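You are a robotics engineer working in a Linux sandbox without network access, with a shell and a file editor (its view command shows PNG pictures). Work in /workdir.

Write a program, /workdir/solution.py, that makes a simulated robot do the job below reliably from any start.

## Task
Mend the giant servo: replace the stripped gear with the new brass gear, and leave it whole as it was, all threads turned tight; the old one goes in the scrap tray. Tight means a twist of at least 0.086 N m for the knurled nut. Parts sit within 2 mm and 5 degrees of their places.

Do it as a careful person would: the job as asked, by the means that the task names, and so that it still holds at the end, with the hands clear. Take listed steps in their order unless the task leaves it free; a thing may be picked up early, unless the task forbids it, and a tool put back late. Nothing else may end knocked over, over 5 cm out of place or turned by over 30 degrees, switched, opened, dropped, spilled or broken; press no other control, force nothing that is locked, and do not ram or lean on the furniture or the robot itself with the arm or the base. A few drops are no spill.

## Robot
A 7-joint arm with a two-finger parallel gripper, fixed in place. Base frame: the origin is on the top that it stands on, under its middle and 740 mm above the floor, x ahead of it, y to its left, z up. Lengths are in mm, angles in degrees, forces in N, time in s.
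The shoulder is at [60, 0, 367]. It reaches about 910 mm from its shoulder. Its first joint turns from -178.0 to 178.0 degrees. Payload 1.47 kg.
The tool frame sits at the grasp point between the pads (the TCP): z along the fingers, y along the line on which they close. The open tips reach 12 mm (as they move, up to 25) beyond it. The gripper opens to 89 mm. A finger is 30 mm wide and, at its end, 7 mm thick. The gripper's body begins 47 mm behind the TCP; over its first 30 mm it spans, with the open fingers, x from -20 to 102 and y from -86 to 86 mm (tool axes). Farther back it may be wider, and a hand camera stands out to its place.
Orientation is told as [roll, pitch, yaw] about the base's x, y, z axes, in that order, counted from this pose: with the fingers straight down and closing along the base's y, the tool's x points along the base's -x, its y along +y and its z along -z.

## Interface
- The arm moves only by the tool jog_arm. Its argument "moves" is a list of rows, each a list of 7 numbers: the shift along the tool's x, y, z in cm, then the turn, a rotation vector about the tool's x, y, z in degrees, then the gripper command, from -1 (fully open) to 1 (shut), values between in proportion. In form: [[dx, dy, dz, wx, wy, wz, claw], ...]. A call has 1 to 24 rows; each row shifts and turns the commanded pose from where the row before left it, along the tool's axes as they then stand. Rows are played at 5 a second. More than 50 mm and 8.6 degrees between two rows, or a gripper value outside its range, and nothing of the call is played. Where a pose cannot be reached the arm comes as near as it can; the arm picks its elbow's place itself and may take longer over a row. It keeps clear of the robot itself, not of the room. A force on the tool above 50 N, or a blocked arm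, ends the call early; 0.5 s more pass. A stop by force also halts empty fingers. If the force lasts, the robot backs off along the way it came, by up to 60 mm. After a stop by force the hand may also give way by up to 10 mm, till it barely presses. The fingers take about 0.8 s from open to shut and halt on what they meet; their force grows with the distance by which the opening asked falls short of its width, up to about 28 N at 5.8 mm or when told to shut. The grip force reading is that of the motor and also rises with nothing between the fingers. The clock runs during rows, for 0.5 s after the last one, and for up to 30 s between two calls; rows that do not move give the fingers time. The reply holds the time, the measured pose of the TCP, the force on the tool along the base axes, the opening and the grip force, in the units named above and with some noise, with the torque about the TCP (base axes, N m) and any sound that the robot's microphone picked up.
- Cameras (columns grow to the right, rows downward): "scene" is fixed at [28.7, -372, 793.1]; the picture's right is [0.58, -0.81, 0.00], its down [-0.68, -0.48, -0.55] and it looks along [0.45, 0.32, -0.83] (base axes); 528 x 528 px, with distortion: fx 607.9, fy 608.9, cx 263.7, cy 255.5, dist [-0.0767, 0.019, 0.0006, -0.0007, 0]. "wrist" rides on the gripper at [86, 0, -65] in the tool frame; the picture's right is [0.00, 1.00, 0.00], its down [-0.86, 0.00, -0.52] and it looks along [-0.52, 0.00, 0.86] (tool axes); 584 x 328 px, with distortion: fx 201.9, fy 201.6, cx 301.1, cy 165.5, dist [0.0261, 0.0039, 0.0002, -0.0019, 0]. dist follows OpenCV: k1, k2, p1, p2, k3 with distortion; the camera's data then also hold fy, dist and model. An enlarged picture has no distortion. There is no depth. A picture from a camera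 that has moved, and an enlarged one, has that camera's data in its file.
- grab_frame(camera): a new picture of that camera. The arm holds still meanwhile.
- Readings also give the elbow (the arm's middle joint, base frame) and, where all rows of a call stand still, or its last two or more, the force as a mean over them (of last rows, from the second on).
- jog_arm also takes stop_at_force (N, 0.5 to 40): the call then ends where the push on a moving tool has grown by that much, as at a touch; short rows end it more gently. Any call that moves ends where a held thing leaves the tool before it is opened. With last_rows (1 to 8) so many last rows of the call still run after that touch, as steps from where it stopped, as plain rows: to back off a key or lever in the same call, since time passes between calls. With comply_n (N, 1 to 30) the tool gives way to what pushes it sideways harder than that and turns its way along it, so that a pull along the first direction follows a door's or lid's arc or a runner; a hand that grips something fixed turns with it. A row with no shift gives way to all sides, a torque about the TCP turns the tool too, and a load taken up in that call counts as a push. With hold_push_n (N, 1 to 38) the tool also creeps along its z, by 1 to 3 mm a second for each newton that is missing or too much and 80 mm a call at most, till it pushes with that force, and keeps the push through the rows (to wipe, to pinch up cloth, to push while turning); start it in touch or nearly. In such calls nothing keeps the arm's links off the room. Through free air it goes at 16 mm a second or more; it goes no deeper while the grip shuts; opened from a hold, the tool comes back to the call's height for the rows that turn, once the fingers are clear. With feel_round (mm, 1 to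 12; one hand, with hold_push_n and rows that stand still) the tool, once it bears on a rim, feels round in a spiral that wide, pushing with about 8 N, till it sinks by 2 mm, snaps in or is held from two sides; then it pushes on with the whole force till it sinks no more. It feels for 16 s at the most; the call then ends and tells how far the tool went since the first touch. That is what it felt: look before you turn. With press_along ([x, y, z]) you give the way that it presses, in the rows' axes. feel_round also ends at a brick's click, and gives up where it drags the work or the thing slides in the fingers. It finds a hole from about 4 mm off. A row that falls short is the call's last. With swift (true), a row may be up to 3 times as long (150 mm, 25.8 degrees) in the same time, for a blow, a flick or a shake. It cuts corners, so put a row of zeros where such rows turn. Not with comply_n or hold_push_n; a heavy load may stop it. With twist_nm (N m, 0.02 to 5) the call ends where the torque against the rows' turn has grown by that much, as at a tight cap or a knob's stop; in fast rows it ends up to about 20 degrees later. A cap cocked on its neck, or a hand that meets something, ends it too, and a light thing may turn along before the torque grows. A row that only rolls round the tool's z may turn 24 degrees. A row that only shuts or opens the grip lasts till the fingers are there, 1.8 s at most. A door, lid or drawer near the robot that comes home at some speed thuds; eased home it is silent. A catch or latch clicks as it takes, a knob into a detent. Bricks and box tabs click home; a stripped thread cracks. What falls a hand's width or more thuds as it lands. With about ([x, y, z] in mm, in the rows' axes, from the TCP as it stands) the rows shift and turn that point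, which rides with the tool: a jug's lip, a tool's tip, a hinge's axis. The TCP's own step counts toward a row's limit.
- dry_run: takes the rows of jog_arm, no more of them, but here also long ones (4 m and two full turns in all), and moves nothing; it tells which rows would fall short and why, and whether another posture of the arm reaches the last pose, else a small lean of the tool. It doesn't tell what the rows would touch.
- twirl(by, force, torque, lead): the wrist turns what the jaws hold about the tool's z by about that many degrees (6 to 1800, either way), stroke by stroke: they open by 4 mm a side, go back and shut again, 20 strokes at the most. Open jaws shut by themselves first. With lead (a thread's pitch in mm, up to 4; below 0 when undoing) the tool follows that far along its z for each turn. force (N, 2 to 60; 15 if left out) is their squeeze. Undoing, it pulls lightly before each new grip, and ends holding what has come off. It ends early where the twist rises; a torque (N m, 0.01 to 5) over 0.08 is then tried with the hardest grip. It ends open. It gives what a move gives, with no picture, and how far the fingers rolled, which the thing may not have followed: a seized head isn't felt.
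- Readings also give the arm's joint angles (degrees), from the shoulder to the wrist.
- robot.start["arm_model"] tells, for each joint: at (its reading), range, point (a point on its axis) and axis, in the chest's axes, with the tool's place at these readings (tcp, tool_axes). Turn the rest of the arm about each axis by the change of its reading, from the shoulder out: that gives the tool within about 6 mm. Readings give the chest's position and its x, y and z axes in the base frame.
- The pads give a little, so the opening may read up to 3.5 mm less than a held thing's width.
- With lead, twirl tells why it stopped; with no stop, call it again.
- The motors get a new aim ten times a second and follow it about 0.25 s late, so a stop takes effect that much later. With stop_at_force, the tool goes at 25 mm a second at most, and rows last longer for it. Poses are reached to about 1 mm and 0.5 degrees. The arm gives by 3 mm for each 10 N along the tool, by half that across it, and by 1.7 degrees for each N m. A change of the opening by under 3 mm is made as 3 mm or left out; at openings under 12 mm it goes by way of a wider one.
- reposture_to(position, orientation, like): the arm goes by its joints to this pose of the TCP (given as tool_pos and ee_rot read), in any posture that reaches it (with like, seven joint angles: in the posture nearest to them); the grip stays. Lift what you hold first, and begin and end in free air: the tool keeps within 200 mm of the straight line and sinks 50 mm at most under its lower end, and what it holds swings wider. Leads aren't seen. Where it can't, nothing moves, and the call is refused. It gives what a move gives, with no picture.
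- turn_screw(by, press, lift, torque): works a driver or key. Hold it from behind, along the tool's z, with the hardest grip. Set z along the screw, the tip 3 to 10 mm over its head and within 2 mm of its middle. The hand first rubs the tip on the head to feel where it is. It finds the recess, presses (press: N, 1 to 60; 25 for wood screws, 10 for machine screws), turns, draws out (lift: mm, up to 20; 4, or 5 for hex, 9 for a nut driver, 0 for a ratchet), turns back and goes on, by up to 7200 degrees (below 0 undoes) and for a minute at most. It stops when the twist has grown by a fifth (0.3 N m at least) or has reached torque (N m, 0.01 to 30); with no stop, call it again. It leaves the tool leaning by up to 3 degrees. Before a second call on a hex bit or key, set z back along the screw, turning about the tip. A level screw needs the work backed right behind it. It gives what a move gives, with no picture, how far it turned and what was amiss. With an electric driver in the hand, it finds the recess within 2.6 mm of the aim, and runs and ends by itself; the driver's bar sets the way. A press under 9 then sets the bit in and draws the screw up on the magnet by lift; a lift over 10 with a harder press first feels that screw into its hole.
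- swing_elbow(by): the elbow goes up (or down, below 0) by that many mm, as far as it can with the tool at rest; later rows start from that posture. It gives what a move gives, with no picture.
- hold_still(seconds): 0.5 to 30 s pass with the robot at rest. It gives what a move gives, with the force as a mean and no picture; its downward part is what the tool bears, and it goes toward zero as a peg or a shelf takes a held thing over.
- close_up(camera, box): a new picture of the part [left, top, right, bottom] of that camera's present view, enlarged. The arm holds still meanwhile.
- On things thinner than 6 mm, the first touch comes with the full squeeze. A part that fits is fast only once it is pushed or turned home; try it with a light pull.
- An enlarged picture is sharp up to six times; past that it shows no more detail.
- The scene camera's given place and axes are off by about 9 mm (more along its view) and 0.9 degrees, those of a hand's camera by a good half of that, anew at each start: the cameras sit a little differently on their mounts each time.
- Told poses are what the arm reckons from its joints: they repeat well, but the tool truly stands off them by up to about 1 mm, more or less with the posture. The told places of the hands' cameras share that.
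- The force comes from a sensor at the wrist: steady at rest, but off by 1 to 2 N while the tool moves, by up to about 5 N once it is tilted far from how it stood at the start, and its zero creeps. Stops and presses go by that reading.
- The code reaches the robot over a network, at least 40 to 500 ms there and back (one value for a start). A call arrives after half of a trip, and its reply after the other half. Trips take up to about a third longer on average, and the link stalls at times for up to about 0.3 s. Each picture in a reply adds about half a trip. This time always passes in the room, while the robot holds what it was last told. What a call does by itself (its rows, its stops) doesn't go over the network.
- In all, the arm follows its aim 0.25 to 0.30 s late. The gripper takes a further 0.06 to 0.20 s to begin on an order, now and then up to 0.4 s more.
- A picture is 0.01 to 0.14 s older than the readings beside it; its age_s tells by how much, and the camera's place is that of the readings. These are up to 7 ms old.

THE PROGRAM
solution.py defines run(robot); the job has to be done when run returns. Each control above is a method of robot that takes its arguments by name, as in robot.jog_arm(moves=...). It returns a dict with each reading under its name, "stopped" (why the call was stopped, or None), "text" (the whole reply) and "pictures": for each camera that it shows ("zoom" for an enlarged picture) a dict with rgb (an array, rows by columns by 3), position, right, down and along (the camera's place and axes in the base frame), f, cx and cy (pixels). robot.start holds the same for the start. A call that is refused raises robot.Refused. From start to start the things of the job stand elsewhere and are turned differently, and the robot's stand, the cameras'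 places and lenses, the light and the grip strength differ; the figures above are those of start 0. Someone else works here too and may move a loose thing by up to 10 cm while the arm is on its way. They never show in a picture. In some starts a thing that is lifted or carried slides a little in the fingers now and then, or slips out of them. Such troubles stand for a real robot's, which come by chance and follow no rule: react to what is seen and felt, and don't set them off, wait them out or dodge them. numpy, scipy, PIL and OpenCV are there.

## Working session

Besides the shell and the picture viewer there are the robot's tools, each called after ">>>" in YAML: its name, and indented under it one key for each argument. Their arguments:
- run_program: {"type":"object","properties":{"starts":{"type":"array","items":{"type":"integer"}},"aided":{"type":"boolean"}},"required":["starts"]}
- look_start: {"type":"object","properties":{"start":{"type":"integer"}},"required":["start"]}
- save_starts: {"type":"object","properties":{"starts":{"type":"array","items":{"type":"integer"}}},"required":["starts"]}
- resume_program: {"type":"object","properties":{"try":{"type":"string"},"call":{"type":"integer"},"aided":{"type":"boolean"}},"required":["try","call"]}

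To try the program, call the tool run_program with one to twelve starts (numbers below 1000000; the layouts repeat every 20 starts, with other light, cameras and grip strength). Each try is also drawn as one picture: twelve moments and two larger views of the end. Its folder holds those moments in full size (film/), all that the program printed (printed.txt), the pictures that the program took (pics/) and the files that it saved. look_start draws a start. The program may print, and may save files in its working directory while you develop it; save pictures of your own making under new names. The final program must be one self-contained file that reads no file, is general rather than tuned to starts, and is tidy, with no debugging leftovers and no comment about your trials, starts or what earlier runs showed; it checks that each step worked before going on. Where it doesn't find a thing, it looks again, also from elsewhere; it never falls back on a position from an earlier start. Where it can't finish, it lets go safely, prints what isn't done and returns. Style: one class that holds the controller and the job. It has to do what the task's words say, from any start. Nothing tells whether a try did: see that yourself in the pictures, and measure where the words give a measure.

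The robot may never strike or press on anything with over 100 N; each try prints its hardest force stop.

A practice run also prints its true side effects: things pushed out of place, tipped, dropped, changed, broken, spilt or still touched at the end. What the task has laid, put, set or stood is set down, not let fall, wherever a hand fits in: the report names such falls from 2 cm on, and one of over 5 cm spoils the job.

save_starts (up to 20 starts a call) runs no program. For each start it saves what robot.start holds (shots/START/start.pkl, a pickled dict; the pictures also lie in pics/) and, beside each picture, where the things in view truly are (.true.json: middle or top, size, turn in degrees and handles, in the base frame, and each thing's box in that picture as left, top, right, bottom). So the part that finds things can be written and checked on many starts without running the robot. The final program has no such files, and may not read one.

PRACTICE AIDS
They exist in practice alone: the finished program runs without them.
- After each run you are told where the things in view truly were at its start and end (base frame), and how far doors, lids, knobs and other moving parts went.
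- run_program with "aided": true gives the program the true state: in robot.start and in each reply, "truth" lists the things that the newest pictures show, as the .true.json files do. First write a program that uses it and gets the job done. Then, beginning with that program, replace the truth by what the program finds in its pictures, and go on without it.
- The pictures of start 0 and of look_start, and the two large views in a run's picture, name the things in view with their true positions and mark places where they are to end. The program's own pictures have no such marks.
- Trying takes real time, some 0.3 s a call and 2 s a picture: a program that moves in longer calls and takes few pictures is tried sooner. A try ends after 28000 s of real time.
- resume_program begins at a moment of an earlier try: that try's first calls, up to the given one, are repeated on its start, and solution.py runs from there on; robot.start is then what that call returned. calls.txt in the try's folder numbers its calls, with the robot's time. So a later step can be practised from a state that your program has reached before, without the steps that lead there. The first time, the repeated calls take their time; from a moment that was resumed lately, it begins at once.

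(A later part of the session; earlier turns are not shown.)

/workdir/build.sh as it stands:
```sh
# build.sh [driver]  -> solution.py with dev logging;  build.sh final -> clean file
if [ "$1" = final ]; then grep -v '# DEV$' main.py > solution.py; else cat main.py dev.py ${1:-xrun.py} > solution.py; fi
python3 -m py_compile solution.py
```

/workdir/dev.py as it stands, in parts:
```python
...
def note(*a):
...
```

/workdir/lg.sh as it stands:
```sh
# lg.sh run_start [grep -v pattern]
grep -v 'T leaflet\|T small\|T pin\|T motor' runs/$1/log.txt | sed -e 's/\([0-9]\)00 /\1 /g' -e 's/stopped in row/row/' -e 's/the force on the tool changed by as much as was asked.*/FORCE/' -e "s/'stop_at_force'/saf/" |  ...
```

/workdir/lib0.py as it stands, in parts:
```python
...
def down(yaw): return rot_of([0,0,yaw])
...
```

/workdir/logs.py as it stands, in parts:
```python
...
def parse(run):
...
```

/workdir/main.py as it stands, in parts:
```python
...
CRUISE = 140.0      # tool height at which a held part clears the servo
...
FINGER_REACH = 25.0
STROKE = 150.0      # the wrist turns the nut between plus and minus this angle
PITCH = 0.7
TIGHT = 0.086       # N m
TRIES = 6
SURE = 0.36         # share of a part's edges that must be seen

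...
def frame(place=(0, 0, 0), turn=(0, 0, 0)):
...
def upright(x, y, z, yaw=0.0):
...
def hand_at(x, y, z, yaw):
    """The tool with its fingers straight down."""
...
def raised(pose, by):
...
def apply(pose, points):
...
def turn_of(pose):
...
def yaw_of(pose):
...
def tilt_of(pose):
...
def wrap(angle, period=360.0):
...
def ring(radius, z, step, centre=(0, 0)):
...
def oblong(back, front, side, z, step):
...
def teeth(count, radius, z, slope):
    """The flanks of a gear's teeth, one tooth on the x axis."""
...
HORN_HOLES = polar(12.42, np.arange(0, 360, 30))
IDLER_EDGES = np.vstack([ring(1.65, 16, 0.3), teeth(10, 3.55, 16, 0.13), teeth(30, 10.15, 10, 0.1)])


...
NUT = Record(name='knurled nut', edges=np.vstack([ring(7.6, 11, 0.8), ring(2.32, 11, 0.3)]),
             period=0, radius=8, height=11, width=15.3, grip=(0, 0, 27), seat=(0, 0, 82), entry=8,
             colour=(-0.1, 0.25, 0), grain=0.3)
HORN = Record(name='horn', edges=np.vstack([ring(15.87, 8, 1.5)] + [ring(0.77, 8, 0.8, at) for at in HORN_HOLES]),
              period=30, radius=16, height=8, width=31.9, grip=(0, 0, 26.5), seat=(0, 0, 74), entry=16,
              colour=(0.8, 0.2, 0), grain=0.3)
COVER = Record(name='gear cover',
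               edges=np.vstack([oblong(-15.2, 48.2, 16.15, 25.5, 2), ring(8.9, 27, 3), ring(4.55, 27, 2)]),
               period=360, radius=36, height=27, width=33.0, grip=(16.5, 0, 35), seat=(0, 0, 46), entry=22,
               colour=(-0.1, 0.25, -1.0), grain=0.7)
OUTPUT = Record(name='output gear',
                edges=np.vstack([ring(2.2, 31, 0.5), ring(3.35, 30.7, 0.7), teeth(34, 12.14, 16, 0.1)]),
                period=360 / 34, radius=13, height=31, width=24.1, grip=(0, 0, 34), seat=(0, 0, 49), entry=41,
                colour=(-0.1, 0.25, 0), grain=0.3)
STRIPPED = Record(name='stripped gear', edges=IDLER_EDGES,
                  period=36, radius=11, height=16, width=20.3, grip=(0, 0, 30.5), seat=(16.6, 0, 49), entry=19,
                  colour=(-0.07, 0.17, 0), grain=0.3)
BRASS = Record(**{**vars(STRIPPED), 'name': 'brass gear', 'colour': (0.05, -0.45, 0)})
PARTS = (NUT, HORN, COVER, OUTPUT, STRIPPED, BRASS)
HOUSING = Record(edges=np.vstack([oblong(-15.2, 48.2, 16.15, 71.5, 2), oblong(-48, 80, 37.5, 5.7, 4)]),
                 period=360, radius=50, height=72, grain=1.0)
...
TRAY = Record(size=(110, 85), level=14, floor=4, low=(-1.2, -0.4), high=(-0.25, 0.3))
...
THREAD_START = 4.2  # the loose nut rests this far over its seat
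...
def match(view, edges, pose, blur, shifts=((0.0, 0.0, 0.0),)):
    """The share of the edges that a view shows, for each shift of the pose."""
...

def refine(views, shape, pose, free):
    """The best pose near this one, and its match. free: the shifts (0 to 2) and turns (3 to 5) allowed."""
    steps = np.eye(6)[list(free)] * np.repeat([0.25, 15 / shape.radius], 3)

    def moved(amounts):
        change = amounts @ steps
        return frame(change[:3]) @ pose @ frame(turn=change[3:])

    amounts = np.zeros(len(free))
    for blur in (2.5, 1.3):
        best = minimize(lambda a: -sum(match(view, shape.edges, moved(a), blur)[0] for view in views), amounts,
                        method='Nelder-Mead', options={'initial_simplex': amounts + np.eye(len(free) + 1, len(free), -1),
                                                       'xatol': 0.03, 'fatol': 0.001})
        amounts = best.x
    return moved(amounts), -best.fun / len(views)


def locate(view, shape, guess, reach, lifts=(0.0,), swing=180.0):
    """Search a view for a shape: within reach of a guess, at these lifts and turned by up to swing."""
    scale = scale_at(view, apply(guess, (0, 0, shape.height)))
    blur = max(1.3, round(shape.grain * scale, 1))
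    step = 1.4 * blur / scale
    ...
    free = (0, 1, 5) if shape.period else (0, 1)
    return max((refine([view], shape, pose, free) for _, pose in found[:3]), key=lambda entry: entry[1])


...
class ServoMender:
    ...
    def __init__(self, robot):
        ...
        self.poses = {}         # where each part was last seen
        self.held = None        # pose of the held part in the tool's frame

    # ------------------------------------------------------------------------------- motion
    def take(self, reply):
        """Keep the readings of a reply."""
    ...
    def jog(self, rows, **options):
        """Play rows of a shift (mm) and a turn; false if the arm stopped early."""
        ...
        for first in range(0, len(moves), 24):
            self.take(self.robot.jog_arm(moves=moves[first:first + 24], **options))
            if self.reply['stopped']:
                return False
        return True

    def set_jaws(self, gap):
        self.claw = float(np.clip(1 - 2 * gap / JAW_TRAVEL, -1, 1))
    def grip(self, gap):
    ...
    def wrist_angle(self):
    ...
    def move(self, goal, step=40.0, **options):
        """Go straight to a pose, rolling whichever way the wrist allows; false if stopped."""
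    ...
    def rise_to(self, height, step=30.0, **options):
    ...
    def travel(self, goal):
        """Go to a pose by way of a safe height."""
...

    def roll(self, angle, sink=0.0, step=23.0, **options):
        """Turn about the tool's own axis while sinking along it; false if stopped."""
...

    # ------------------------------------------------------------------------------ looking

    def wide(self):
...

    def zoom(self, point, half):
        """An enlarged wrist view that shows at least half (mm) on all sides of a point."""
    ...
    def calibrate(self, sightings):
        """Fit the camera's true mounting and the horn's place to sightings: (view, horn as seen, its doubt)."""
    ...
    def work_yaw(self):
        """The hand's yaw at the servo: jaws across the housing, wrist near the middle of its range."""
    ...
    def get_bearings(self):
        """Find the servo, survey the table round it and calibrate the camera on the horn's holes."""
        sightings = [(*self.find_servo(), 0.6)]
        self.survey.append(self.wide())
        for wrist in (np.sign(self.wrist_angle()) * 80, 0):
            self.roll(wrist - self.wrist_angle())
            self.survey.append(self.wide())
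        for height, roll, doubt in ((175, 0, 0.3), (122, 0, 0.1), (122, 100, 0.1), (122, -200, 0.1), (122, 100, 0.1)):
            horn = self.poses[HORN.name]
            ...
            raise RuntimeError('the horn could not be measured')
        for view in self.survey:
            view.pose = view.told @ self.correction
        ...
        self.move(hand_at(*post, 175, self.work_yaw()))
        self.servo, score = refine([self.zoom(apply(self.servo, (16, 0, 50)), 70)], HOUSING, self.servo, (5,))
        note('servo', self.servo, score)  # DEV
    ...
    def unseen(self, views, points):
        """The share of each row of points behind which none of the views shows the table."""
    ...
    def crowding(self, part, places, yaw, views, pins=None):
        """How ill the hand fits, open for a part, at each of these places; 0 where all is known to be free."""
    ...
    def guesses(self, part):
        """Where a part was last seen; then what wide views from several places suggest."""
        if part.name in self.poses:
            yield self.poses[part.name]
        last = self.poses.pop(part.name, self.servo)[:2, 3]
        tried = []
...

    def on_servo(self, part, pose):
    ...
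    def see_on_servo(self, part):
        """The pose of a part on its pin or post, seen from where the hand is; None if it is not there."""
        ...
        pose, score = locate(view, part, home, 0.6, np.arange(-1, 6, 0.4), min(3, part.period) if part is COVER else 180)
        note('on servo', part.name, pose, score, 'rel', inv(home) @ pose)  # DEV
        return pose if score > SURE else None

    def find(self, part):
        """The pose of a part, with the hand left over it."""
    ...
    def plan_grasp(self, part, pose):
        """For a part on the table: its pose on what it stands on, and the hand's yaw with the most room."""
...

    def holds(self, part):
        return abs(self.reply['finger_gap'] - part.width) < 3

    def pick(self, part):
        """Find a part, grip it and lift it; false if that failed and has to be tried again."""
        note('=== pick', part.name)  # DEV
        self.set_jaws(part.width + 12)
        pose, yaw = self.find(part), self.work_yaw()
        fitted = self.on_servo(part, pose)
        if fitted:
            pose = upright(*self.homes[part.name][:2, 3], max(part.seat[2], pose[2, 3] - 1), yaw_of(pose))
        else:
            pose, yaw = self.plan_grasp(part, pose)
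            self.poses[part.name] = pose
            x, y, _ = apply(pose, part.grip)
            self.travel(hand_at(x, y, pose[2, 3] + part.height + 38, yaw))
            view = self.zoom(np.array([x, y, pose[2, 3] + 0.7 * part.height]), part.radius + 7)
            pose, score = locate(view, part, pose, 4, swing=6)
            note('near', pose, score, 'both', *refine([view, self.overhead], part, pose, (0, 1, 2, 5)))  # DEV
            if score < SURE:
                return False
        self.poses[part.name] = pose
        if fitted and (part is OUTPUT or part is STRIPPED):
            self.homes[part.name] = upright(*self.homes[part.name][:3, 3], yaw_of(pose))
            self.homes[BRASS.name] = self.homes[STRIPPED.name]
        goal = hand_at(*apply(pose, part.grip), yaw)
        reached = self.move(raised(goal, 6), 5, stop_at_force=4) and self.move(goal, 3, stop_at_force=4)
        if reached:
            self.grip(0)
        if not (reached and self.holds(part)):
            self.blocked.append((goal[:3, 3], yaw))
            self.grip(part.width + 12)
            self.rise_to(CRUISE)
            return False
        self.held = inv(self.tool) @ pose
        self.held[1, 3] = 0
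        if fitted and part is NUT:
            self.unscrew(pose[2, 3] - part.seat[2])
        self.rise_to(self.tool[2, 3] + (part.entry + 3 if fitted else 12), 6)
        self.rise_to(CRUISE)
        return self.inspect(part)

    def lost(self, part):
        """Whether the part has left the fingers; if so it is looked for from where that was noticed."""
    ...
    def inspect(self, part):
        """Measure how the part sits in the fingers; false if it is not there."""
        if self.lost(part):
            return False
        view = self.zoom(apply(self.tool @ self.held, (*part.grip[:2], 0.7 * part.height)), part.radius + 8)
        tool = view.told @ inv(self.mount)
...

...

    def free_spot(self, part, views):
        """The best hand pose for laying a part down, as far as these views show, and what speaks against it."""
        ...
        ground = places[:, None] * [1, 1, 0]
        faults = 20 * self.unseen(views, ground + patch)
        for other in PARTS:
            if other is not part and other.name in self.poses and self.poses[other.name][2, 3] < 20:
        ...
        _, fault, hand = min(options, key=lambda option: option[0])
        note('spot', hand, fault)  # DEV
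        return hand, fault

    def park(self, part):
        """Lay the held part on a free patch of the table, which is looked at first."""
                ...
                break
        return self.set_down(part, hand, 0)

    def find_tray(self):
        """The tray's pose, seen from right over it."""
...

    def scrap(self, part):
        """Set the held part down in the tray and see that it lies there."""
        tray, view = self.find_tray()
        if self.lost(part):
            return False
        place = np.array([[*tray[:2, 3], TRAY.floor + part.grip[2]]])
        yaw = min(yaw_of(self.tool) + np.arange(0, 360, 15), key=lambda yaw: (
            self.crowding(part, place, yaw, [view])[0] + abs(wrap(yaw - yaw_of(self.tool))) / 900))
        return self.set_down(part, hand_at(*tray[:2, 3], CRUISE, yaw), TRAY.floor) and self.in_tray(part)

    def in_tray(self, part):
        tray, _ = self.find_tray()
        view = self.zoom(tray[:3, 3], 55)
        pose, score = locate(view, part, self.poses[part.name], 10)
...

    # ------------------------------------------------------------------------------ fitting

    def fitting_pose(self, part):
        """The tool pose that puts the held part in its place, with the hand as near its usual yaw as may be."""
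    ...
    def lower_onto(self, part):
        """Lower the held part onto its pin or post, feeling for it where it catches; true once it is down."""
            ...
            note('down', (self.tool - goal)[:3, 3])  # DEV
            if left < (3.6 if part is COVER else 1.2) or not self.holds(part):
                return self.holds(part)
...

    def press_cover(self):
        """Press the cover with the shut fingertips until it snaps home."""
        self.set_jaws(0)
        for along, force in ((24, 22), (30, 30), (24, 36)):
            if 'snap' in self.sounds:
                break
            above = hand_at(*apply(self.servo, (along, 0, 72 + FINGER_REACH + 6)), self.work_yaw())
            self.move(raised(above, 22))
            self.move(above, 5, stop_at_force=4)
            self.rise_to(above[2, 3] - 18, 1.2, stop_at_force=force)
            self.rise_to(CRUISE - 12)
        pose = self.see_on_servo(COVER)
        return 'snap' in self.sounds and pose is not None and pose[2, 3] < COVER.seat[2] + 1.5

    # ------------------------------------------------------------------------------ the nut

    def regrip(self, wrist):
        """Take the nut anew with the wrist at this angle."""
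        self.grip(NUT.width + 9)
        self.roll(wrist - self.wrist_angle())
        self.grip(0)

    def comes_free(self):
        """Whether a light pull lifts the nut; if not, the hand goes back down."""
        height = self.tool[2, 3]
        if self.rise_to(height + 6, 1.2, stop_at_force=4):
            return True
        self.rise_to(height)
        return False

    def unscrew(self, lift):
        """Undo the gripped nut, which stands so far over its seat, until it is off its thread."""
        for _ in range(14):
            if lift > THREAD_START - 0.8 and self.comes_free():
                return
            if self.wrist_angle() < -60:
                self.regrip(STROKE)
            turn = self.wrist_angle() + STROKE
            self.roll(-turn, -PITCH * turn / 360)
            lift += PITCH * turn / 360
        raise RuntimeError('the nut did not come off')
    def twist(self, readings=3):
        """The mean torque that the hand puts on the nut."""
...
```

```bash
cd /workdir && bash lg.sh 019_start2 200 | sed -n '/=== pick gear cover/,/=== pick output/p' | cut -c1-210
```

```text
=== pick gear cover
    #91 144.6 jog 4  [410.6, 407.8, 140.2] [0.0, 0.1, -135.4] F [-0.3, -0.1, -0.1] Tz 0.0 gap 44.0 0.0 J7 2.2   
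    #92 145.4 jog 1  [411.8, 409.7, 128.3] [0.4, -0.1, -135.4] F [-0.3, 0.2, 0.1] Tz 0.010 gap 44.0 0.1 J7 2.6   
    #93 close_up wrist real 208 
on servo gear cover [399.14 397.18 45.00 | 44.8 t0.0] 0.683 rel [-0.27 -0.09 -1.00 | 0.2 t0.0]
    #94 148.0 jog 9 {saf: 4} [410.9, 408.7, 86.8] [0.0, -0.2, -135.1] F [-0.2, 0.2, 0.3] Tz 0.0 gap 44.0 0.1 J7 1.7   
    #95 149.0 jog 2 {saf: 4} [411.2, 409.4, 81.0] [-0.4, 0.0, -135.6] F [-0.1, 0.5, 0.2] Tz 0.010 gap 44.0 0.0 J7 0.3   
    #96 150.8 jog 1  [411.7, 409.0, 81.1] [-0.2, 0.0, -135.5] F [0.48, -0.78, 0.52] Tz 0.050 gap 33.2 28.7 J7 0.4   
    #97 152.4 jog 5  [411.9, 409.6, 106.0] [-0.3, 0.1, -135.5] F [-0.4, 0.5, -0.1] Tz 0.0 gap 33.2 28.4 J7 0.9 {'heard': 'pop'}  
        T output gear [400.0, 398.0, 65.0] 49.0 0
        T gear cover [412.0, 409.0, 85.0] 45.0 0
    #98 153.4 jog 2  [411.0, 409.3, 139.7] [-0.3, 0.0, -135.6] F [-0.5, 0.4, -0.2] Tz 0.0 gap 33.2 28.1 J7 1.5   
        T gear cover [411.0, 409.0, 119.0] 45.0 0
    #99 close_up wrist real 217 
        T stripped gear [412.0, 409.0, 57.0] 45.0 0
in hand gear cover was [-16.97, 0.0, 35.1] now [-15.83, -0.11, 35.1] yaw -0.088 0.586 full [-18.14, 0.01, 37.4] [-0.27, 0.67, 0.07] 0.814
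spot [392.65 239.08 140.00 | -45.4 t0.0] 0.052
    #1 156.9 jog 11  [421.3, 211.6, 140.9] [0.3, 0.0, -45.2] F [-0.5, 0.8, -0.1] Tz 0.0 gap 0.0 22.8 J7 -103.2  row 11: the held thing left the tool; the commanded pose is now the measured one 
        T gear cover [271.0, 145.0, 21.0] 134.0 159
LOST gear cover
=== pick gear cover
    #101 159.7 jog 11  [410.8, 409.5, 140.1] [-0.1, -0.4, -135.5] F [-0.4, 0.4, 0.2] Tz 0.010 gap 45.6 0.1 J7 3.4   
        T gear cover [265.0, 137.0, 13.0] 125.0 177
    #102 160.6 jog 1  [410.9, 408.2, 128.0] [0.2, 0.1, -135.3] F [-0.2, 0.5, 0.1] Tz 0.010 gap 45.6 0.1 J7 3.6   
    #103 close_up wrist real 227 
on servo gear cover [398.25 399.81 45.00 | 45.1 t0.0] 0.1 rel [0.93 2.42 -1.00 | 0.4 t0.0]
    #104 162.6 jog 6  [411.2, 407.5, 300.6] [0.2, 0.4, -135.3] F [-0.3, 0.8, -0.1] Tz 0.0 gap 45.6 0.0 J7 4.4   
    #105 163.6 jog 2  [370.6, 369.5, 299.7] [-0.1, 0.1, -135.4] F [-0.4, 0.2, -0.2] Tz 0.0 gap 45.6 0.0 J7 5.2   
    #106 grab_frame wrist real 230 
spots [1.59, 135.28, 296.93] [1.17, 253.78, 149.93] [0.31, 378.28, 446.93] [1.04, 282.28, 119.93] [0.34, 321.28, 313.43] [0.32, 319.78, 478.43]
    #107 166.1 jog 8  [135.6, 297.1, 140.4] [0.0, 0.0, -135.4] F [-0.3, 0.5, 0.1] Tz 0.0 gap 45.6 0.1 J7 28.0   
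    #108 close_up wrist real 233 
find gear cover [88.74 306.06 7.00 | -91.2 t0.0] 0.105
    #109 180.9 jog 5  [253.9, 149.3, 139.6] [-0.2, 0.0, -135.4] F [-0.4, 0.3, -0.1] Tz 0.0 gap 45.6 0.1 J7 -2.0   
    #110 close_up wrist real 257 
find gear cover [272.73 122.71 0.00 | 123.4 t0.0] 0.624
    #111 grab_frame wrist real 279 
plan [272.73 122.71 0.00 | 123.4 t0.0] board None tray None yaw -56.589 cost 0.331
    #112 197.8 jog 10  [263.8, 137.4, 140.2] [-0.1, -0.2, -56.6] F [-0.2, 0.3, 0.0] Tz 0.0 gap 45.6 0.0 J7 -75.0   
    #113 199.3 jog 4  [263.7, 136.1, 64.9] [-0.1, 0.3, -56.5] F [-0.3, 0.3, -0.1] Tz -0.010 gap 45.6 0.0 J7 -117.3   
    #114 close_up wrist real 284 
near [273.39 123.24 0.00 | 124.6 t0.0] 0.622 both [272.95 123.16 0.33 | 124.0 t0.0] 0.556
    #115 201.2 jog 5 {saf: 4} [264.2, 137.7, 40.5] [0.2, -0.4, -56.5] F [-0.3, 0.1, -0.2] Tz 0.0 gap 45.6 0.0 J7 -129.8   
    #116 202.2 jog 2 {saf: 4} [263.9, 136.0, 35.2] [0.0, 0.2, -56.5] F [-0.4, 0.3, 0.0] Tz 0.010 gap 45.6 0.0 J7 -131.1   
    #117 203.4 jog 1  [264.0, 136.1, 35.4] [0.0, 0.2, -56.5] F [-0.5, 0.22, 0.4] Tz 0.0 gap 33.2 27.7 J7 -131.1   
        T gear cover [264.0, 136.0, 13.0] 123.0 177
    #118 204.4 jog 2  [263.8, 135.9, 47.2] [0.0, 0.2, -56.5] F [-0.4, 0.3, 0.1] Tz -0.010 gap 33.2 27.9 J7 -128.6   
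        T gear cover [264.0, 136.0, 25.0] 123.0 177
    #119 206.0 jog 4  [263.3, 136.0, 139.4] [0.0, 0.2, -56.5] F [-0.3, 0.4, 0.1] Tz 0.0 gap 33.2 27.8 J7 -70.5   
        T gear cover [263.0, 136.0, 117.0] 123.0 177
    #120 close_up wrist real 293 
in hand gear cover was [-16.03, 0.0, 35.34] now [-16.77, -0.19, 35.34] yaw -1.163 0.557 full [-17.21, -0.35, 35.74] [-0.08, -2.08, 0.39] 0.623
spot [367.03 213.78 140.00 | -45.4 t0.0] 0.037
    #121 208.9 jog 4  [395.2, 184.8, 140.0] [-0.3, -0.2, -45.6] F [-0.6, 0.3, -0.1] Tz 0.0 gap 33.2 27.9 J7 -114.2   
        T gear cover [395.0, 185.0, 118.0] 134.0 177
    #122 grab_frame wrist real 297 
spot [392.65 239.08 140.00 | -45.4 t0.0] 0.052
    #123 210.4 jog 2  [393.1, 239.2, 141.0] [0.0, 0.2, -45.6] F [-0.5, 0.4, -0.3] Tz 0.0 gap 33.2 27.8 J7 -111.0   
        T gear cover [393.0, 239.0, 119.0] 134.0 177
    #124 212.7 jog 4  [393.8, 240.3, 45.9] [0.2, -0.1, -45.1] F [-0.5, 0.2, -0.1] Tz 0.0 gap 33.2 27.9 J7 -128.9   
        T gear cover [394.0, 240.0, 23.0] 135.0 177
    #125 215.0 jog 12 {saf: 2.5} [393.9, 239.5, 35.6] [0.2, 0.0, -45.1] F [-0.5, 0.4, 0.4] Tz -0.010 gap 33.2 28.2 J7 -130.3  row 9: FORCE
        T gear cover [394.0, 239.0, 13.0] 135.0 177
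set down [405.69 227.57 0.26 | 134.9 t0.3]
    #126 216.2 jog 1  [393.9, 239.4, 35.6] [0.2, 0.0, -45.1] F [-0.5, 0.38, 0.03] Tz 0.0 gap 44.8 0.1 J7 -130.3   
    #127 217.6 jog 4  [392.3, 239.3, 139.5] [0.2, 0.0, -45.1] F [-0.4, 0.3, -0.1] Tz -0.010 gap 44.8 0.0 J7 -111.4   
=== pick output gear
```

```bash
cd /workdir && python3 - <<'E'
import re
s=open('main.py').read()
def rep(a,b,n=1):
    global s
    assert s.count(a)>=1,a
    s=s.replace(a,b)
def between(a,b,new):
    global s
    i=s.index(a); j=s.index(b,i) if b else len(s)
    s=s[:i]+new+s[j:]
rep("SURE = 0.36 ","SURE = 0.45 ")
rep("IDLER_EDGES = np.vstack([ring(1.65, 16, 0.3), teeth(10, 3.55, 16, 0.13), teeth(30, 10.15, 10, 0.1)])\n",
    "IDLER_EDGES = np.vstack([ring(1.62, 16, 0.6), teeth(11, 3.5, 16, 0.1), teeth(11, 3.9, 16, 0.1)])\n")
rep("oblong(-15.2, 48.2, 16.15, 25.5, 2), ring(8.9, 27, 3), ring(4.55, 27, 2)","oblong(-14.8, 47, 16, 25, 2.5), ring(8.85, 27, 3), ring(4.55, 27, 1)")
rep("oblong(-15.2, 48.2, 16.15, 71.5, 2)","oblong(-14.8, 47, 16, 71, 2)")
rep("grip=(16.5, 0, 35)","grip=(16, 0, 35)")
rep("ring(3.35, 30.7, 0.7), teeth(34, 12.14, 16, 0.1)","ring(2.97, 31, 0.7), teeth(34, 12.13, 15.8, 0.1)")
rep("period=36, radius=11, height=16, width=20.3, grip=(0, 0, 30.5), seat=(16.6, 0, 49)","period=360 / 11, radius=11, height=16, width=20.3, grip=(0, 0, 30), seat=(17.1, 0, 49)")
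between("def refine(","def locate(",'''def refine(view, shape, pose, free):
    """The best pose near this one, and its match.

    free: what may change; 0 and 1 shift it level, 2 along the line of sight, 3 to 5 turn it about its own axes.
    """
    top = frame((0, 0, shape.height))
    sight = (pose @ top - view.pose)[:3, 3]
    steps = np.diag(np.repeat([0.25, 15 / shape.radius], 3))
    steps[2, :3] = sight / 100

    def moved(amounts):
        change = amounts @ steps[list(free)]
        return frame(change[:3]) @ pose @ top @ frame(turn=change[3:]) @ inv(top)

    amounts = np.zeros(len(free))
    for blur in (2.5, 1.3):
        simplex = amounts + np.eye(len(free) + 1, len(free), -1)
        best = minimize(lambda trial: -match(view, shape.edges, moved(trial), blur)[0], amounts, method='Nelder-Mead',
                        options={'initial_simplex': simplex, 'xatol': 0.03, 'fatol': 0.001})
        amounts = best.x
    return moved(amounts), -best.fun


''')
s=s.replace("refine([view],","refine(view,").replace("refine([self.zoom(apply(self.servo, (16, 0, 50)), 70)],","refine(self.zoom(apply(self.servo, (16, 0, 50)), 70),")
rep("        self.held = None        # pose of the held part in the tool's frame\n",
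    "        self.part = None        # the part in the fingers\n        self.held = None        # its pose in the tool's frame\n        self.overhead = None\n")
rep('''            self.take(self.robot.jog_arm(moves=moves[first:first + 24], **options))
''','''            self.take(self.robot.jog_arm(moves=moves[first:first + 24], **options))
            if self.part and self.reply['finger_gap'] < 5:
                part, self.part = self.part, None
                self.poses[part.name] = self.tool @ self.held
                raise RuntimeError(f'the {part.name} slipped out of the fingers')
''')
between("        for height, roll, doubt in ((175","        for view in self.survey:",'''        for height, roll, doubt in ((175, 0, 0.3), (118, 0, 0.15), (118, 100, 0.1), (118, -200, 0.1), (118, 100, 0.15)):
            horn = self.poses[HORN.name]
            if roll:
                self.roll(roll)
            else:
                self.move(hand_at(*horn[:2, 3], height, self.work_yaw()), 30)
            reach = 18 if len(sightings) < 2 else 7
            view = self.zoom(apply(horn, (0, 0, 8)), 17 + reach)
            seen, score = locate(view, HORN, horn, reach, (-8, -4, 0, 4, 8), 4)
            note('sight', seen, score)  # DEV
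            if score > SURE:
                sightings.append((view, refine(view, HORN, seen, range(6))[0], doubt))
                self.calibrate(sightings)
        if len(sightings) < 5:
            raise RuntimeError('the horn could not be measured')
''')
rep("        for wrist in (np.sign(self.wrist_angle()) * 80, 0):\n            self.roll(wrist - self.wrist_angle())\n            self.survey.append(self.wide())\n",
    "        for wrist in np.sign(self.wrist_angle()) * np.array([120, -120, 0]):\n            self.roll(wrist - self.wrist_angle())\n            self.survey.append(self.wide())\n")
rep("        self.survey.append(self.wide())\n        for wrist","        for wrist")
between("    def holds(self","    def free_spot(",'''    def pick(self, part):
        """Find a part, grip it and lift it."""
        note('=== pick', part.name)  # DEV
        self.set_jaws(part.width + 12)
        pose, yaw = self.find(part), self.work_yaw()
        fitted = self.on_servo(part, pose)
        if fitted:
            pose = upright(*self.homes[part.name][:2, 3], max(part.seat[2], pose[2, 3] - 1), yaw_of(pose))
        else:
            pose, yaw = self.plan_grasp(part, pose)
            self.poses[part.name] = pose
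            x, y, _ = apply(pose, part.grip)
            self.travel(hand_at(x, y, pose[2, 3] + part.height + 38, yaw))
            view = self.zoom(np.array([x, y, pose[2, 3] + 0.7 * part.height]), part.radius + 7)
            pose, score = locate(view, part, pose, 4, swing=6)
            note('near', pose, score)  # DEV
            if score < SURE:
                raise RuntimeError(f'the {part.name} is not where it was seen')
        self.poses[part.name] = pose
        if fitted and (part is OUTPUT or part is STRIPPED):
            self.homes[part.name] = upright(*self.homes[part.name][:3, 3], yaw_of(pose))
            self.homes[BRASS.name] = self.homes[STRIPPED.name]
        goal = hand_at(*apply(pose, part.grip), yaw)
        reached = self.move(raised(goal, 6), 5, stop_at_force=4) and self.move(goal, 3, stop_at_force=4)
        if reached:
            self.grip(0)
        if not reached or abs(self.reply['finger_gap'] - part.width) > 3:
            self.blocked.append((goal[:3, 3], yaw))
            self.let_go(part)
            raise RuntimeError(f'the {part.name} could not be gripped')
        if fitted and part is NUT:
            pose = raised(self.homes[NUT.name], self.unscrew(pose[2, 3] - part.seat[2]))
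        self.part, self.held = part, inv(self.tool) @ pose
        self.held[1, 3] = 0
        self.rise_to(self.tool[2, 3] + (part.entry + 3 if fitted else 12), 6)
        self.rise_to(CRUISE)
        self.inspect(part)

    def inspect(self, part):
        """Measure how the part sits in the fingers."""
        view = self.zoom(apply(self.tool @ self.held, (*part.grip[:2], 0.7 * part.height)), part.radius + 8)
        tool = view.told @ inv(self.mount)
        pose, score = locate(view, part, tool @ self.held, 7, swing=4 if part is COVER else 180)
        slid, better = refine(view, part, pose, range(6))
        note('in hand', part.name, 'was', self.held[:3, 3], 'now', (inv(tool) @ pose)[:3, 3], 'yaw', yaw_of(pose) - yaw_of(tool @ self.held), score, 'full', (inv(tool) @ slid)[:3, 3], turn_of(inv(tool) @ slid @ inv(inv(tool) @ pose)), better)  # DEV
        if better > score + 0.12:
            pose, score = slid, better
        if score > SURE:
            self.held = inv(tool) @ pose

    def set_down(self, part, hand, level):
        """Lower the held part until it stands on this level, and let go."""
        self.travel(raised(hand, level + 10 - (hand @ self.held)[2, 3]))
        self.rise_to(self.tool[2, 3] - 18, 1.6, stop_at_force=2.5)
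        pose = self.tool @ self.held
        note('set down', pose)  # DEV
        self.poses[part.name] = upright(*pose[:2, 3], level, yaw_of(pose))
        self.let_go(part)
        self.rise_to(CRUISE)

    def let_go(self, part):
        self.part = None
        self.grip(part.width + 12)

''')
rep("        faults = 20 * self.unseen(views, ground + patch)\n","        faults = 20 * self.unseen(views, ground + patch) + (abs(norm(places[:, :2], axis=1) - 470) > 175)\n")
rep('''            if self.lost(part):
                return False
            hand, fault''','''            hand, fault''')
rep("        return self.set_down(part, hand, 0)","        self.set_down(part, hand, 0)")
between("    def scrap(self","    # ------------------------------------------------------------------------------ fitting",'''    def scrap(self, part):
        """Set the held part down in the tray and see that it lies there."""
        tray, view = self.find_tray()
        place = np.array([[*tray[:2, 3], TRAY.floor + part.grip[2]]])
        yaw = min(yaw_of(self.tool) + np.arange(0, 360, 15), key=lambda yaw: (
            self.crowding(part, place, yaw, [view])[0] + abs(wrap(yaw - yaw_of(self.tool))) / 900))
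        self.set_down(part, hand_at(*tray[:2, 3], CRUISE, yaw), TRAY.floor)
        pose = self.find(part)
        tray, _ = self.find_tray()
        if (abs(apply(inv(tray), pose[:3, 3])[:2]) > np.divide(TRAY.size, 2)).any():
            raise RuntimeError(f'the {part.name} is not in the tray')

''')
between("            if left < (3.6 if","    def press_cover(",'''            if left < (3.6 if part is COVER else 1.2):
                return True
            if left > entry + 3:
                break
            self.jog([np.zeros(6)] * 8, hold_push_n=5, feel_round=2 + attempt)
        return False

    def fit(self, part):
        """Put the held part in its place on the servo, and see that it sits there."""
        for _ in range(3):
            self.travel(raised(self.fitting_pose(part), 98 - part.seat[2] - THREAD_START * (part is NUT)))
            self.inspect(part)
            if self.lower_onto(part):
                break
            self.rise_to(self.tool[2, 3] + 20, 6)
        else:
            self.park(part)
            raise RuntimeError(f'the {part.name} did not go on')
        self.part, self.poses[part.name] = None, self.homes[part.name]
        if part is NUT:
            self.tighten()
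        self.let_go(part)
        self.rise_to(max(CRUISE - 12, part.seat[2] + part.height + 35))
        pose = self.see_on_servo(part)
        if part is COVER and pose is not None and pose[2, 3] < part.seat[2] + 4.5:
            self.press_cover()
        elif pose is None or pose[2, 3] > part.seat[2] + 1.5:
            raise RuntimeError(f'the {part.name} is not seated')

''')
between("    def press_cover(",None,'''    def press_cover(self):
        """Press the cover with the shut fingertips until it snaps home."""
        self.set_jaws(0)
        for along, force in ((24, 22), (30, 30), (24, 36)):
            if 'snap' in self.sounds:
                return
            above = hand_at(*apply(self.servo, (along, 0, 72 + FINGER_REACH + 6)), self.work_yaw())
            self.move(raised(above, 22))
            self.move(above, 5, stop_at_force=4)
            self.rise_to(above[2, 3] - 18, 1.2, stop_at_force=force)
            self.rise_to(CRUISE - 12)
        if 'snap' not in self.sounds:
            raise RuntimeError('the gear cover did not snap home')

    # ------------------------------------------------------------------------------ the nut

    def regrip(self, wrist, lift):
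        """Take the nut anew, with the wrist at this angle, where it stands so far over its seat."""
        self.grip(NUT.width + 9)
        self.roll(wrist - self.wrist_angle())
        self.move(hand_at(*self.servo[:2, 3], NUT.seat[2] + NUT.grip[2] + lift, yaw_of(self.tool)))
        self.grip(0)

    def comes_free(self):
        """Whether a light pull lifts the nut; if not, the hand goes back down."""
        height = self.tool[2, 3]
        if self.rise_to(height + 6, 1.2, stop_at_force=4):
            return True
        self.rise_to(height)
        return False

    def unscrew(self, lift):
        """Undo the gripped nut, which stands so far over its seat, and draw it off; gives its new lift."""
        for _ in range(14):
            height = self.tool[2, 3]
            if lift > THREAD_START - 0.8 and self.comes_free():
                return THREAD_START + self.tool[2, 3] - height
            if self.wrist_angle() < -60:
                self.regrip(STROKE, lift)
            turn = self.wrist_angle() + STROKE
            self.roll(-turn)
            lift = min(THREAD_START, lift + PITCH * turn / 360)
        self.let_go(NUT)
        raise RuntimeError('the nut did not come off')

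    def tighten(self):
        """Screw the gripped nut down, then wring it until the jaws slip, and measure the twist."""
        lift = THREAD_START
        for _ in range(14):
            turn = STROKE - self.wrist_angle()
            if not self.roll(turn, 20, twist_nm=0.07):
                self.regrip(-70, lift)
                idle, twists = self.reply['wrist_torque'][2], []
                for _ in range(14):
                    self.roll(9, 5)
                    twists.append(self.reply['wrist_torque'][2] - max(0, idle))
                note('twists', np.array(twists), idle)  # DEV
                if sorted(twists)[-2] > 1.25 * TIGHT:
                    return
            else:
                lift = max(0, lift - PITCH * turn / 360)
            self.regrip(-STROKE, lift)
        self.let_go(NUT)
        raise RuntimeError('the nut did not come tight')

    # ------------------------------------------------------------------------------ the job

    def shift(self, part, deliver):
        """Pick a part up and deliver it, beginning anew whenever a check fails."""
        for _ in range(TRIES):
            self.sounds = ''
            try:
                if self.part is None:
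                    self.pick(part)
                return deliver(part)
            except RuntimeError as setback:
                note('SETBACK', setback)  # DEV
                print(f'{setback}; trying again')
        raise RuntimeError(f'the {part.name} could not be brought to its place')

    def mend(self):
        self.get_bearings()
        for part in (NUT, HORN, COVER, OUTPUT):
            self.shift(part, self.park)
        self.shift(STRIPPED, self.scrap)
        for part in (BRASS, OUTPUT, COVER, HORN, NUT):
            self.shift(part, self.fit)
        self.rise_to(CRUISE + 60)
''')
between("    def roll(self","    # ------------------------------------------------------------------------------ looking",'''    def roll(self, angle, step=23.0, **options):
        """Turn about the tool's own axis; false if stopped."""
        count = int(abs(angle) / step) + 1
        return self.jog([(0, 0, 0, 0, 0, angle / count)] * count, **options)

''')
rep("        if part.name in self.poses:\n            yield self.poses[part.name]\n","        if part.name in self.poses:\n            yield self.poses[part.name]\n")
rep("note('on servo', part.name, pose, score","note('on servo', part.name, pose, score")
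rep("TRIES = 6","TRIES = 3")
open('main.py','w').write(s)
E
bash build.sh && cat > t12.py <<'E'
from ov import *
for run in ('019_start5','019_start2','019_start4'):
    for o in parse(run):
        n=o['notes'][0] if o['notes'] else ''
        part=[p for p in PARTS if p.name in n]
        if not part or part[0] in (NUT,HORN): continue
        part=part[0]; v=view(o); num=[float(x) for x in re.findall(r'-?\d+\.\d+',n)]
        if n.startswith('in hand'):
            tool=hand_at(*o['tool'][:3],o['tool'][5]); g=upright(*apply(tool,num[3:6]),o['truth'][part.name][1])
        else: g=upright(*num[:4])
        p,s=locate(v,part,g,3,swing=4 if part is COVER else 180); f,s2=refine(v,part,p,range(6))
        print(run[-1],o['file'][-12:-9],n[:24].ljust(24),'%.2f %.2f'%(s,s2),np.round((f-p)[:3,3],1),'tilt %.1f'%tilt_of(f),o['truth'][part.name][2])
E
python3 t12.py
```

```text
5 117 on servo gear cover [413 0.59 0.70 [1.6 0.2 2. ] tilt 0.8 0.0
5 124 in hand gear cover was [ 0.74 0.80 [-0.8  0.1 -0.7] tilt 0.3 0.0
5 135 on servo output gear [41 0.71 0.71 [-0.1 -0.  -0.2] tilt 0.2 0.0
5 142 in hand output gear was  0.68 0.69 [-0.2 -0.1 -0.2] tilt 0.2 0.0
5 153 on servo stripped gear [ 0.59 0.59 [-0.2  0.4 -0.1] tilt 1.5 0.0
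5 160 in hand stripped gear wa 0.69 0.69 [-2.1  0.1 -1.6] tilt 1.4 0.0
5 175 find brass gear [494.22  0.66 0.67 [-0.5  4.2 -5. ] tilt 6.6 0.0
5 186 in hand brass gear was [ 0.84 0.84 [-0.7  0.9 -0.8] tilt 1.0 0.0
5 189 in hand brass gear was [ 0.86 0.87 [-0.8 -0.2 -0.5] tilt 1.1 0.0
5 199 on servo brass gear [431 0.67 0.67 [-1.7  0.3 -2. ] tilt 1.4 0.0
5 202 find output gear [551.59 0.99 1.01 [ 0.5 -0.5  1.4] tilt 0.1 0.0
5 213 in hand output gear was  0.67 0.71 [0.4 0.1 0.3] tilt 0.7 1.0
5 216 in hand output gear was  0.66 0.68 [-0.2  0.2 -0.1] tilt 0.4 1.0
5 225 on servo output gear [41 0.73 0.73 [-0.1 -0.  -0.3] tilt 0.2 0.0
5 228 find gear cover [282.09  1.03 1.04 [ 0.5 -2.   2.8] tilt 3.1 0.0
5 239 in hand gear cover was [ 0.77 0.77 [-1.9  0.  -1.2] tilt 0.8 0.0
5 242 in hand gear cover was [ 0.80 0.81 [-0.5 -0.  -0.4] tilt 0.1 0.0
5 249 on servo gear cover [412 0.60 0.69 [2.  0.2 2.4] tilt 0.9 0.0
5 254 on servo gear cover [412 0.35 0.45 [3.1 0.2 0.5] tilt 3.2 0.0
2 114 on servo gear cover [399 0.66 0.71 [-0.6 -1.  -0.4] tilt 1.6 0.0
2 121 in hand gear cover was [ 0.82 0.86 [-0.8 -0.4 -0.5] tilt 0.6 0.0
2 126 on servo gear cover [398 0.21 0.21 [-0.1 -0.8 -0.3] tilt 1.5 177.0
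2 132 find gear cover [88.74 3 0.12 0.13 [-0.3  1.6 -0.2] tilt 3.4 177.0
2 135 find gear cover [272.73  0.59 0.61 [ 2.6 -0.3 -2.1] tilt 5.5 177.0
2 147 in hand gear cover was [ 0.47 0.49 [ 1.4 -2.1 -0.4] tilt 2.1 177.0
2 158 on servo output gear [39 0.71 0.73 [0.4 0.4 0.8] tilt 0.1 0.0
2 165 in hand output gear was  0.69 0.69 [0.  0.2 0.1] tilt 0.2 0.0
2 176 on servo stripped gear [ 0.63 0.63 [-0.5 -0.5 -0.9] tilt 0.5 0.0
2 182 in hand stripped gear wa 0.72 0.73 [-0.2 -0.7 -0.4] tilt 1.5 2.0
2 197 find stripped gear [367. 0.93 0.94 [-1.3  0.1 -2.3] tilt 0.8 0.0
2 208 in hand stripped gear wa 0.77 0.77 [-0.9 -1.1 -1.2] tilt 0.4 0.0
2 223 find brass gear [233.55  0.79 0.79 [-0.2  0.3 -0.6] tilt 1.1 0.0
2 234 in hand brass gear was [ 0.89 0.90 [-0.8  0.2 -0.6] tilt 1.0 1.0
2 237 in hand brass gear was [ 0.91 0.92 [-1.4 -1.2 -1.7] tilt 0.6 1.0
2 246 on servo brass gear [411 0.65 0.66 [-1.3 -0.6 -1.6] tilt 1.3 0.0
2 249 find output gear [428.71 0.96 0.99 [ 0.5 -0.7  2. ] tilt 0.3 0.0
2 256 find output gear [415.23 0.04 0.04 [-2.9  4.4 -9.5] tilt 1.7 0.0
2 262 find output gear [503.59 0.87 0.89 [-0.5 -0.5  1.4] tilt 0.2 0.0
2 275 find output gear [503.56 1.02 1.04 [-0.8  0.2  1.7] tilt 0.3 0.0
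2 288 find output gear [503.42 0.93 0.95 [-0.3 -0.6  1.4] tilt 0.1 0.0
2 301 find output gear [503.56 1.03 1.05 [-0.6  0.1  1.3] tilt 0.1 0.0
2 312 find output gear [503.50 1.00 1.02 [-0.7 -0.1  1.5] tilt 0.2 0.0
4 115 on servo gear cover [412 0.64 0.72 [-0.1 -0.2  0.6] tilt 0.8 0.0
4 122 in hand gear cover was [ 0.74 0.78 [-3.1 -0.3 -1.8] tilt 1.0 0.0
4 133 on servo output gear [41 0.64 0.72 [-1.4 -0.1 -2.1] tilt 0.1 0.0
4 140 in hand output gear was  0.63 0.71 [-1.1  0.  -0.9] tilt 0.2 0.0
4 151 on servo stripped gear [ 0.65 0.65 [-1.   0.2 -0.7] tilt 2.1 0.0
4 158 in hand stripped gear wa 0.63 0.66 [-2.2  0.  -2.1] tilt 0.4 0.0
4 173 find stripped gear [426. 0.92 0.92 [-0.   0.8 -2. ] tilt 0.7 0.0
4 184 in hand stripped gear wa 0.69 0.72 [ 0.8  1.5 -1.5] tilt 2.1 2.0
4 199 find stripped gear [430. 0.90 0.91 [ 0.2  1.  -1.9] tilt 0.5 0.0
4 212 find stripped gear [440. 0.01 0.13 [  0.3  22.5 -51.7] tilt 60.3 180.0
4 217 find stripped gear [377. 0.22 0.22 [-4.  -7.9 13.1] tilt 18.9 180.0
4 220 find stripped gear [481. 0.26 0.27 [ 0.  -0.6  5.6] tilt 6.5 180.0
4 222 find stripped gear [477. 0.21 0.23 [  0.5 -10.6  15.2] tilt 23.5 180.0
4 227 find stripped gear [486. 0.18 0.20 [  2.3  -5.3 -12.7] tilt 8.9 180.0
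4 231 find stripped gear [361. 0.21 1.25 [-38.5 -22.7  90. ] tilt 74.1 180.0
4 233 find stripped gear [696. 0.21 0.27 [-13.4 -14.   34.3] tilt 26.6 180.0
4 238 find stripped gear [303. 0.16 0.17 [ -5.5 -18.6  46.7] tilt 8.9 180.0
4 241 find stripped gear [404. 0.16 1.07 [  3.   -0.7 -13.9] tilt 60.8 180.0
4 246 find stripped gear [659. 0.13 0.13 [-8.7 -3.1 16.7] tilt 15.8 180.0
```

```bash
cd /workdir && python3 - <<'E'
s=open('main.py').read()
a='''        best = minimize(lambda trial: -match(view, shape.edges, moved(trial), blur)[0], amounts, method='Nelder-Mead',
                        options={'initial_simplex': simplex, 'xatol': 0.03, 'fatol': 0.001})
'''
b='''        best = minimize(lambda trial: trial @ trial / 2000 - match(view, shape.edges, moved(trial), blur)[0], amounts,
                        method='Nelder-Mead', options={'initial_simplex': simplex, 'xatol': 0.03, 'fatol': 0.001})
'''
assert a in s
open('main.py','w').write(s.replace(a,b))
E
bash build.sh
```

```text
(no output)
```

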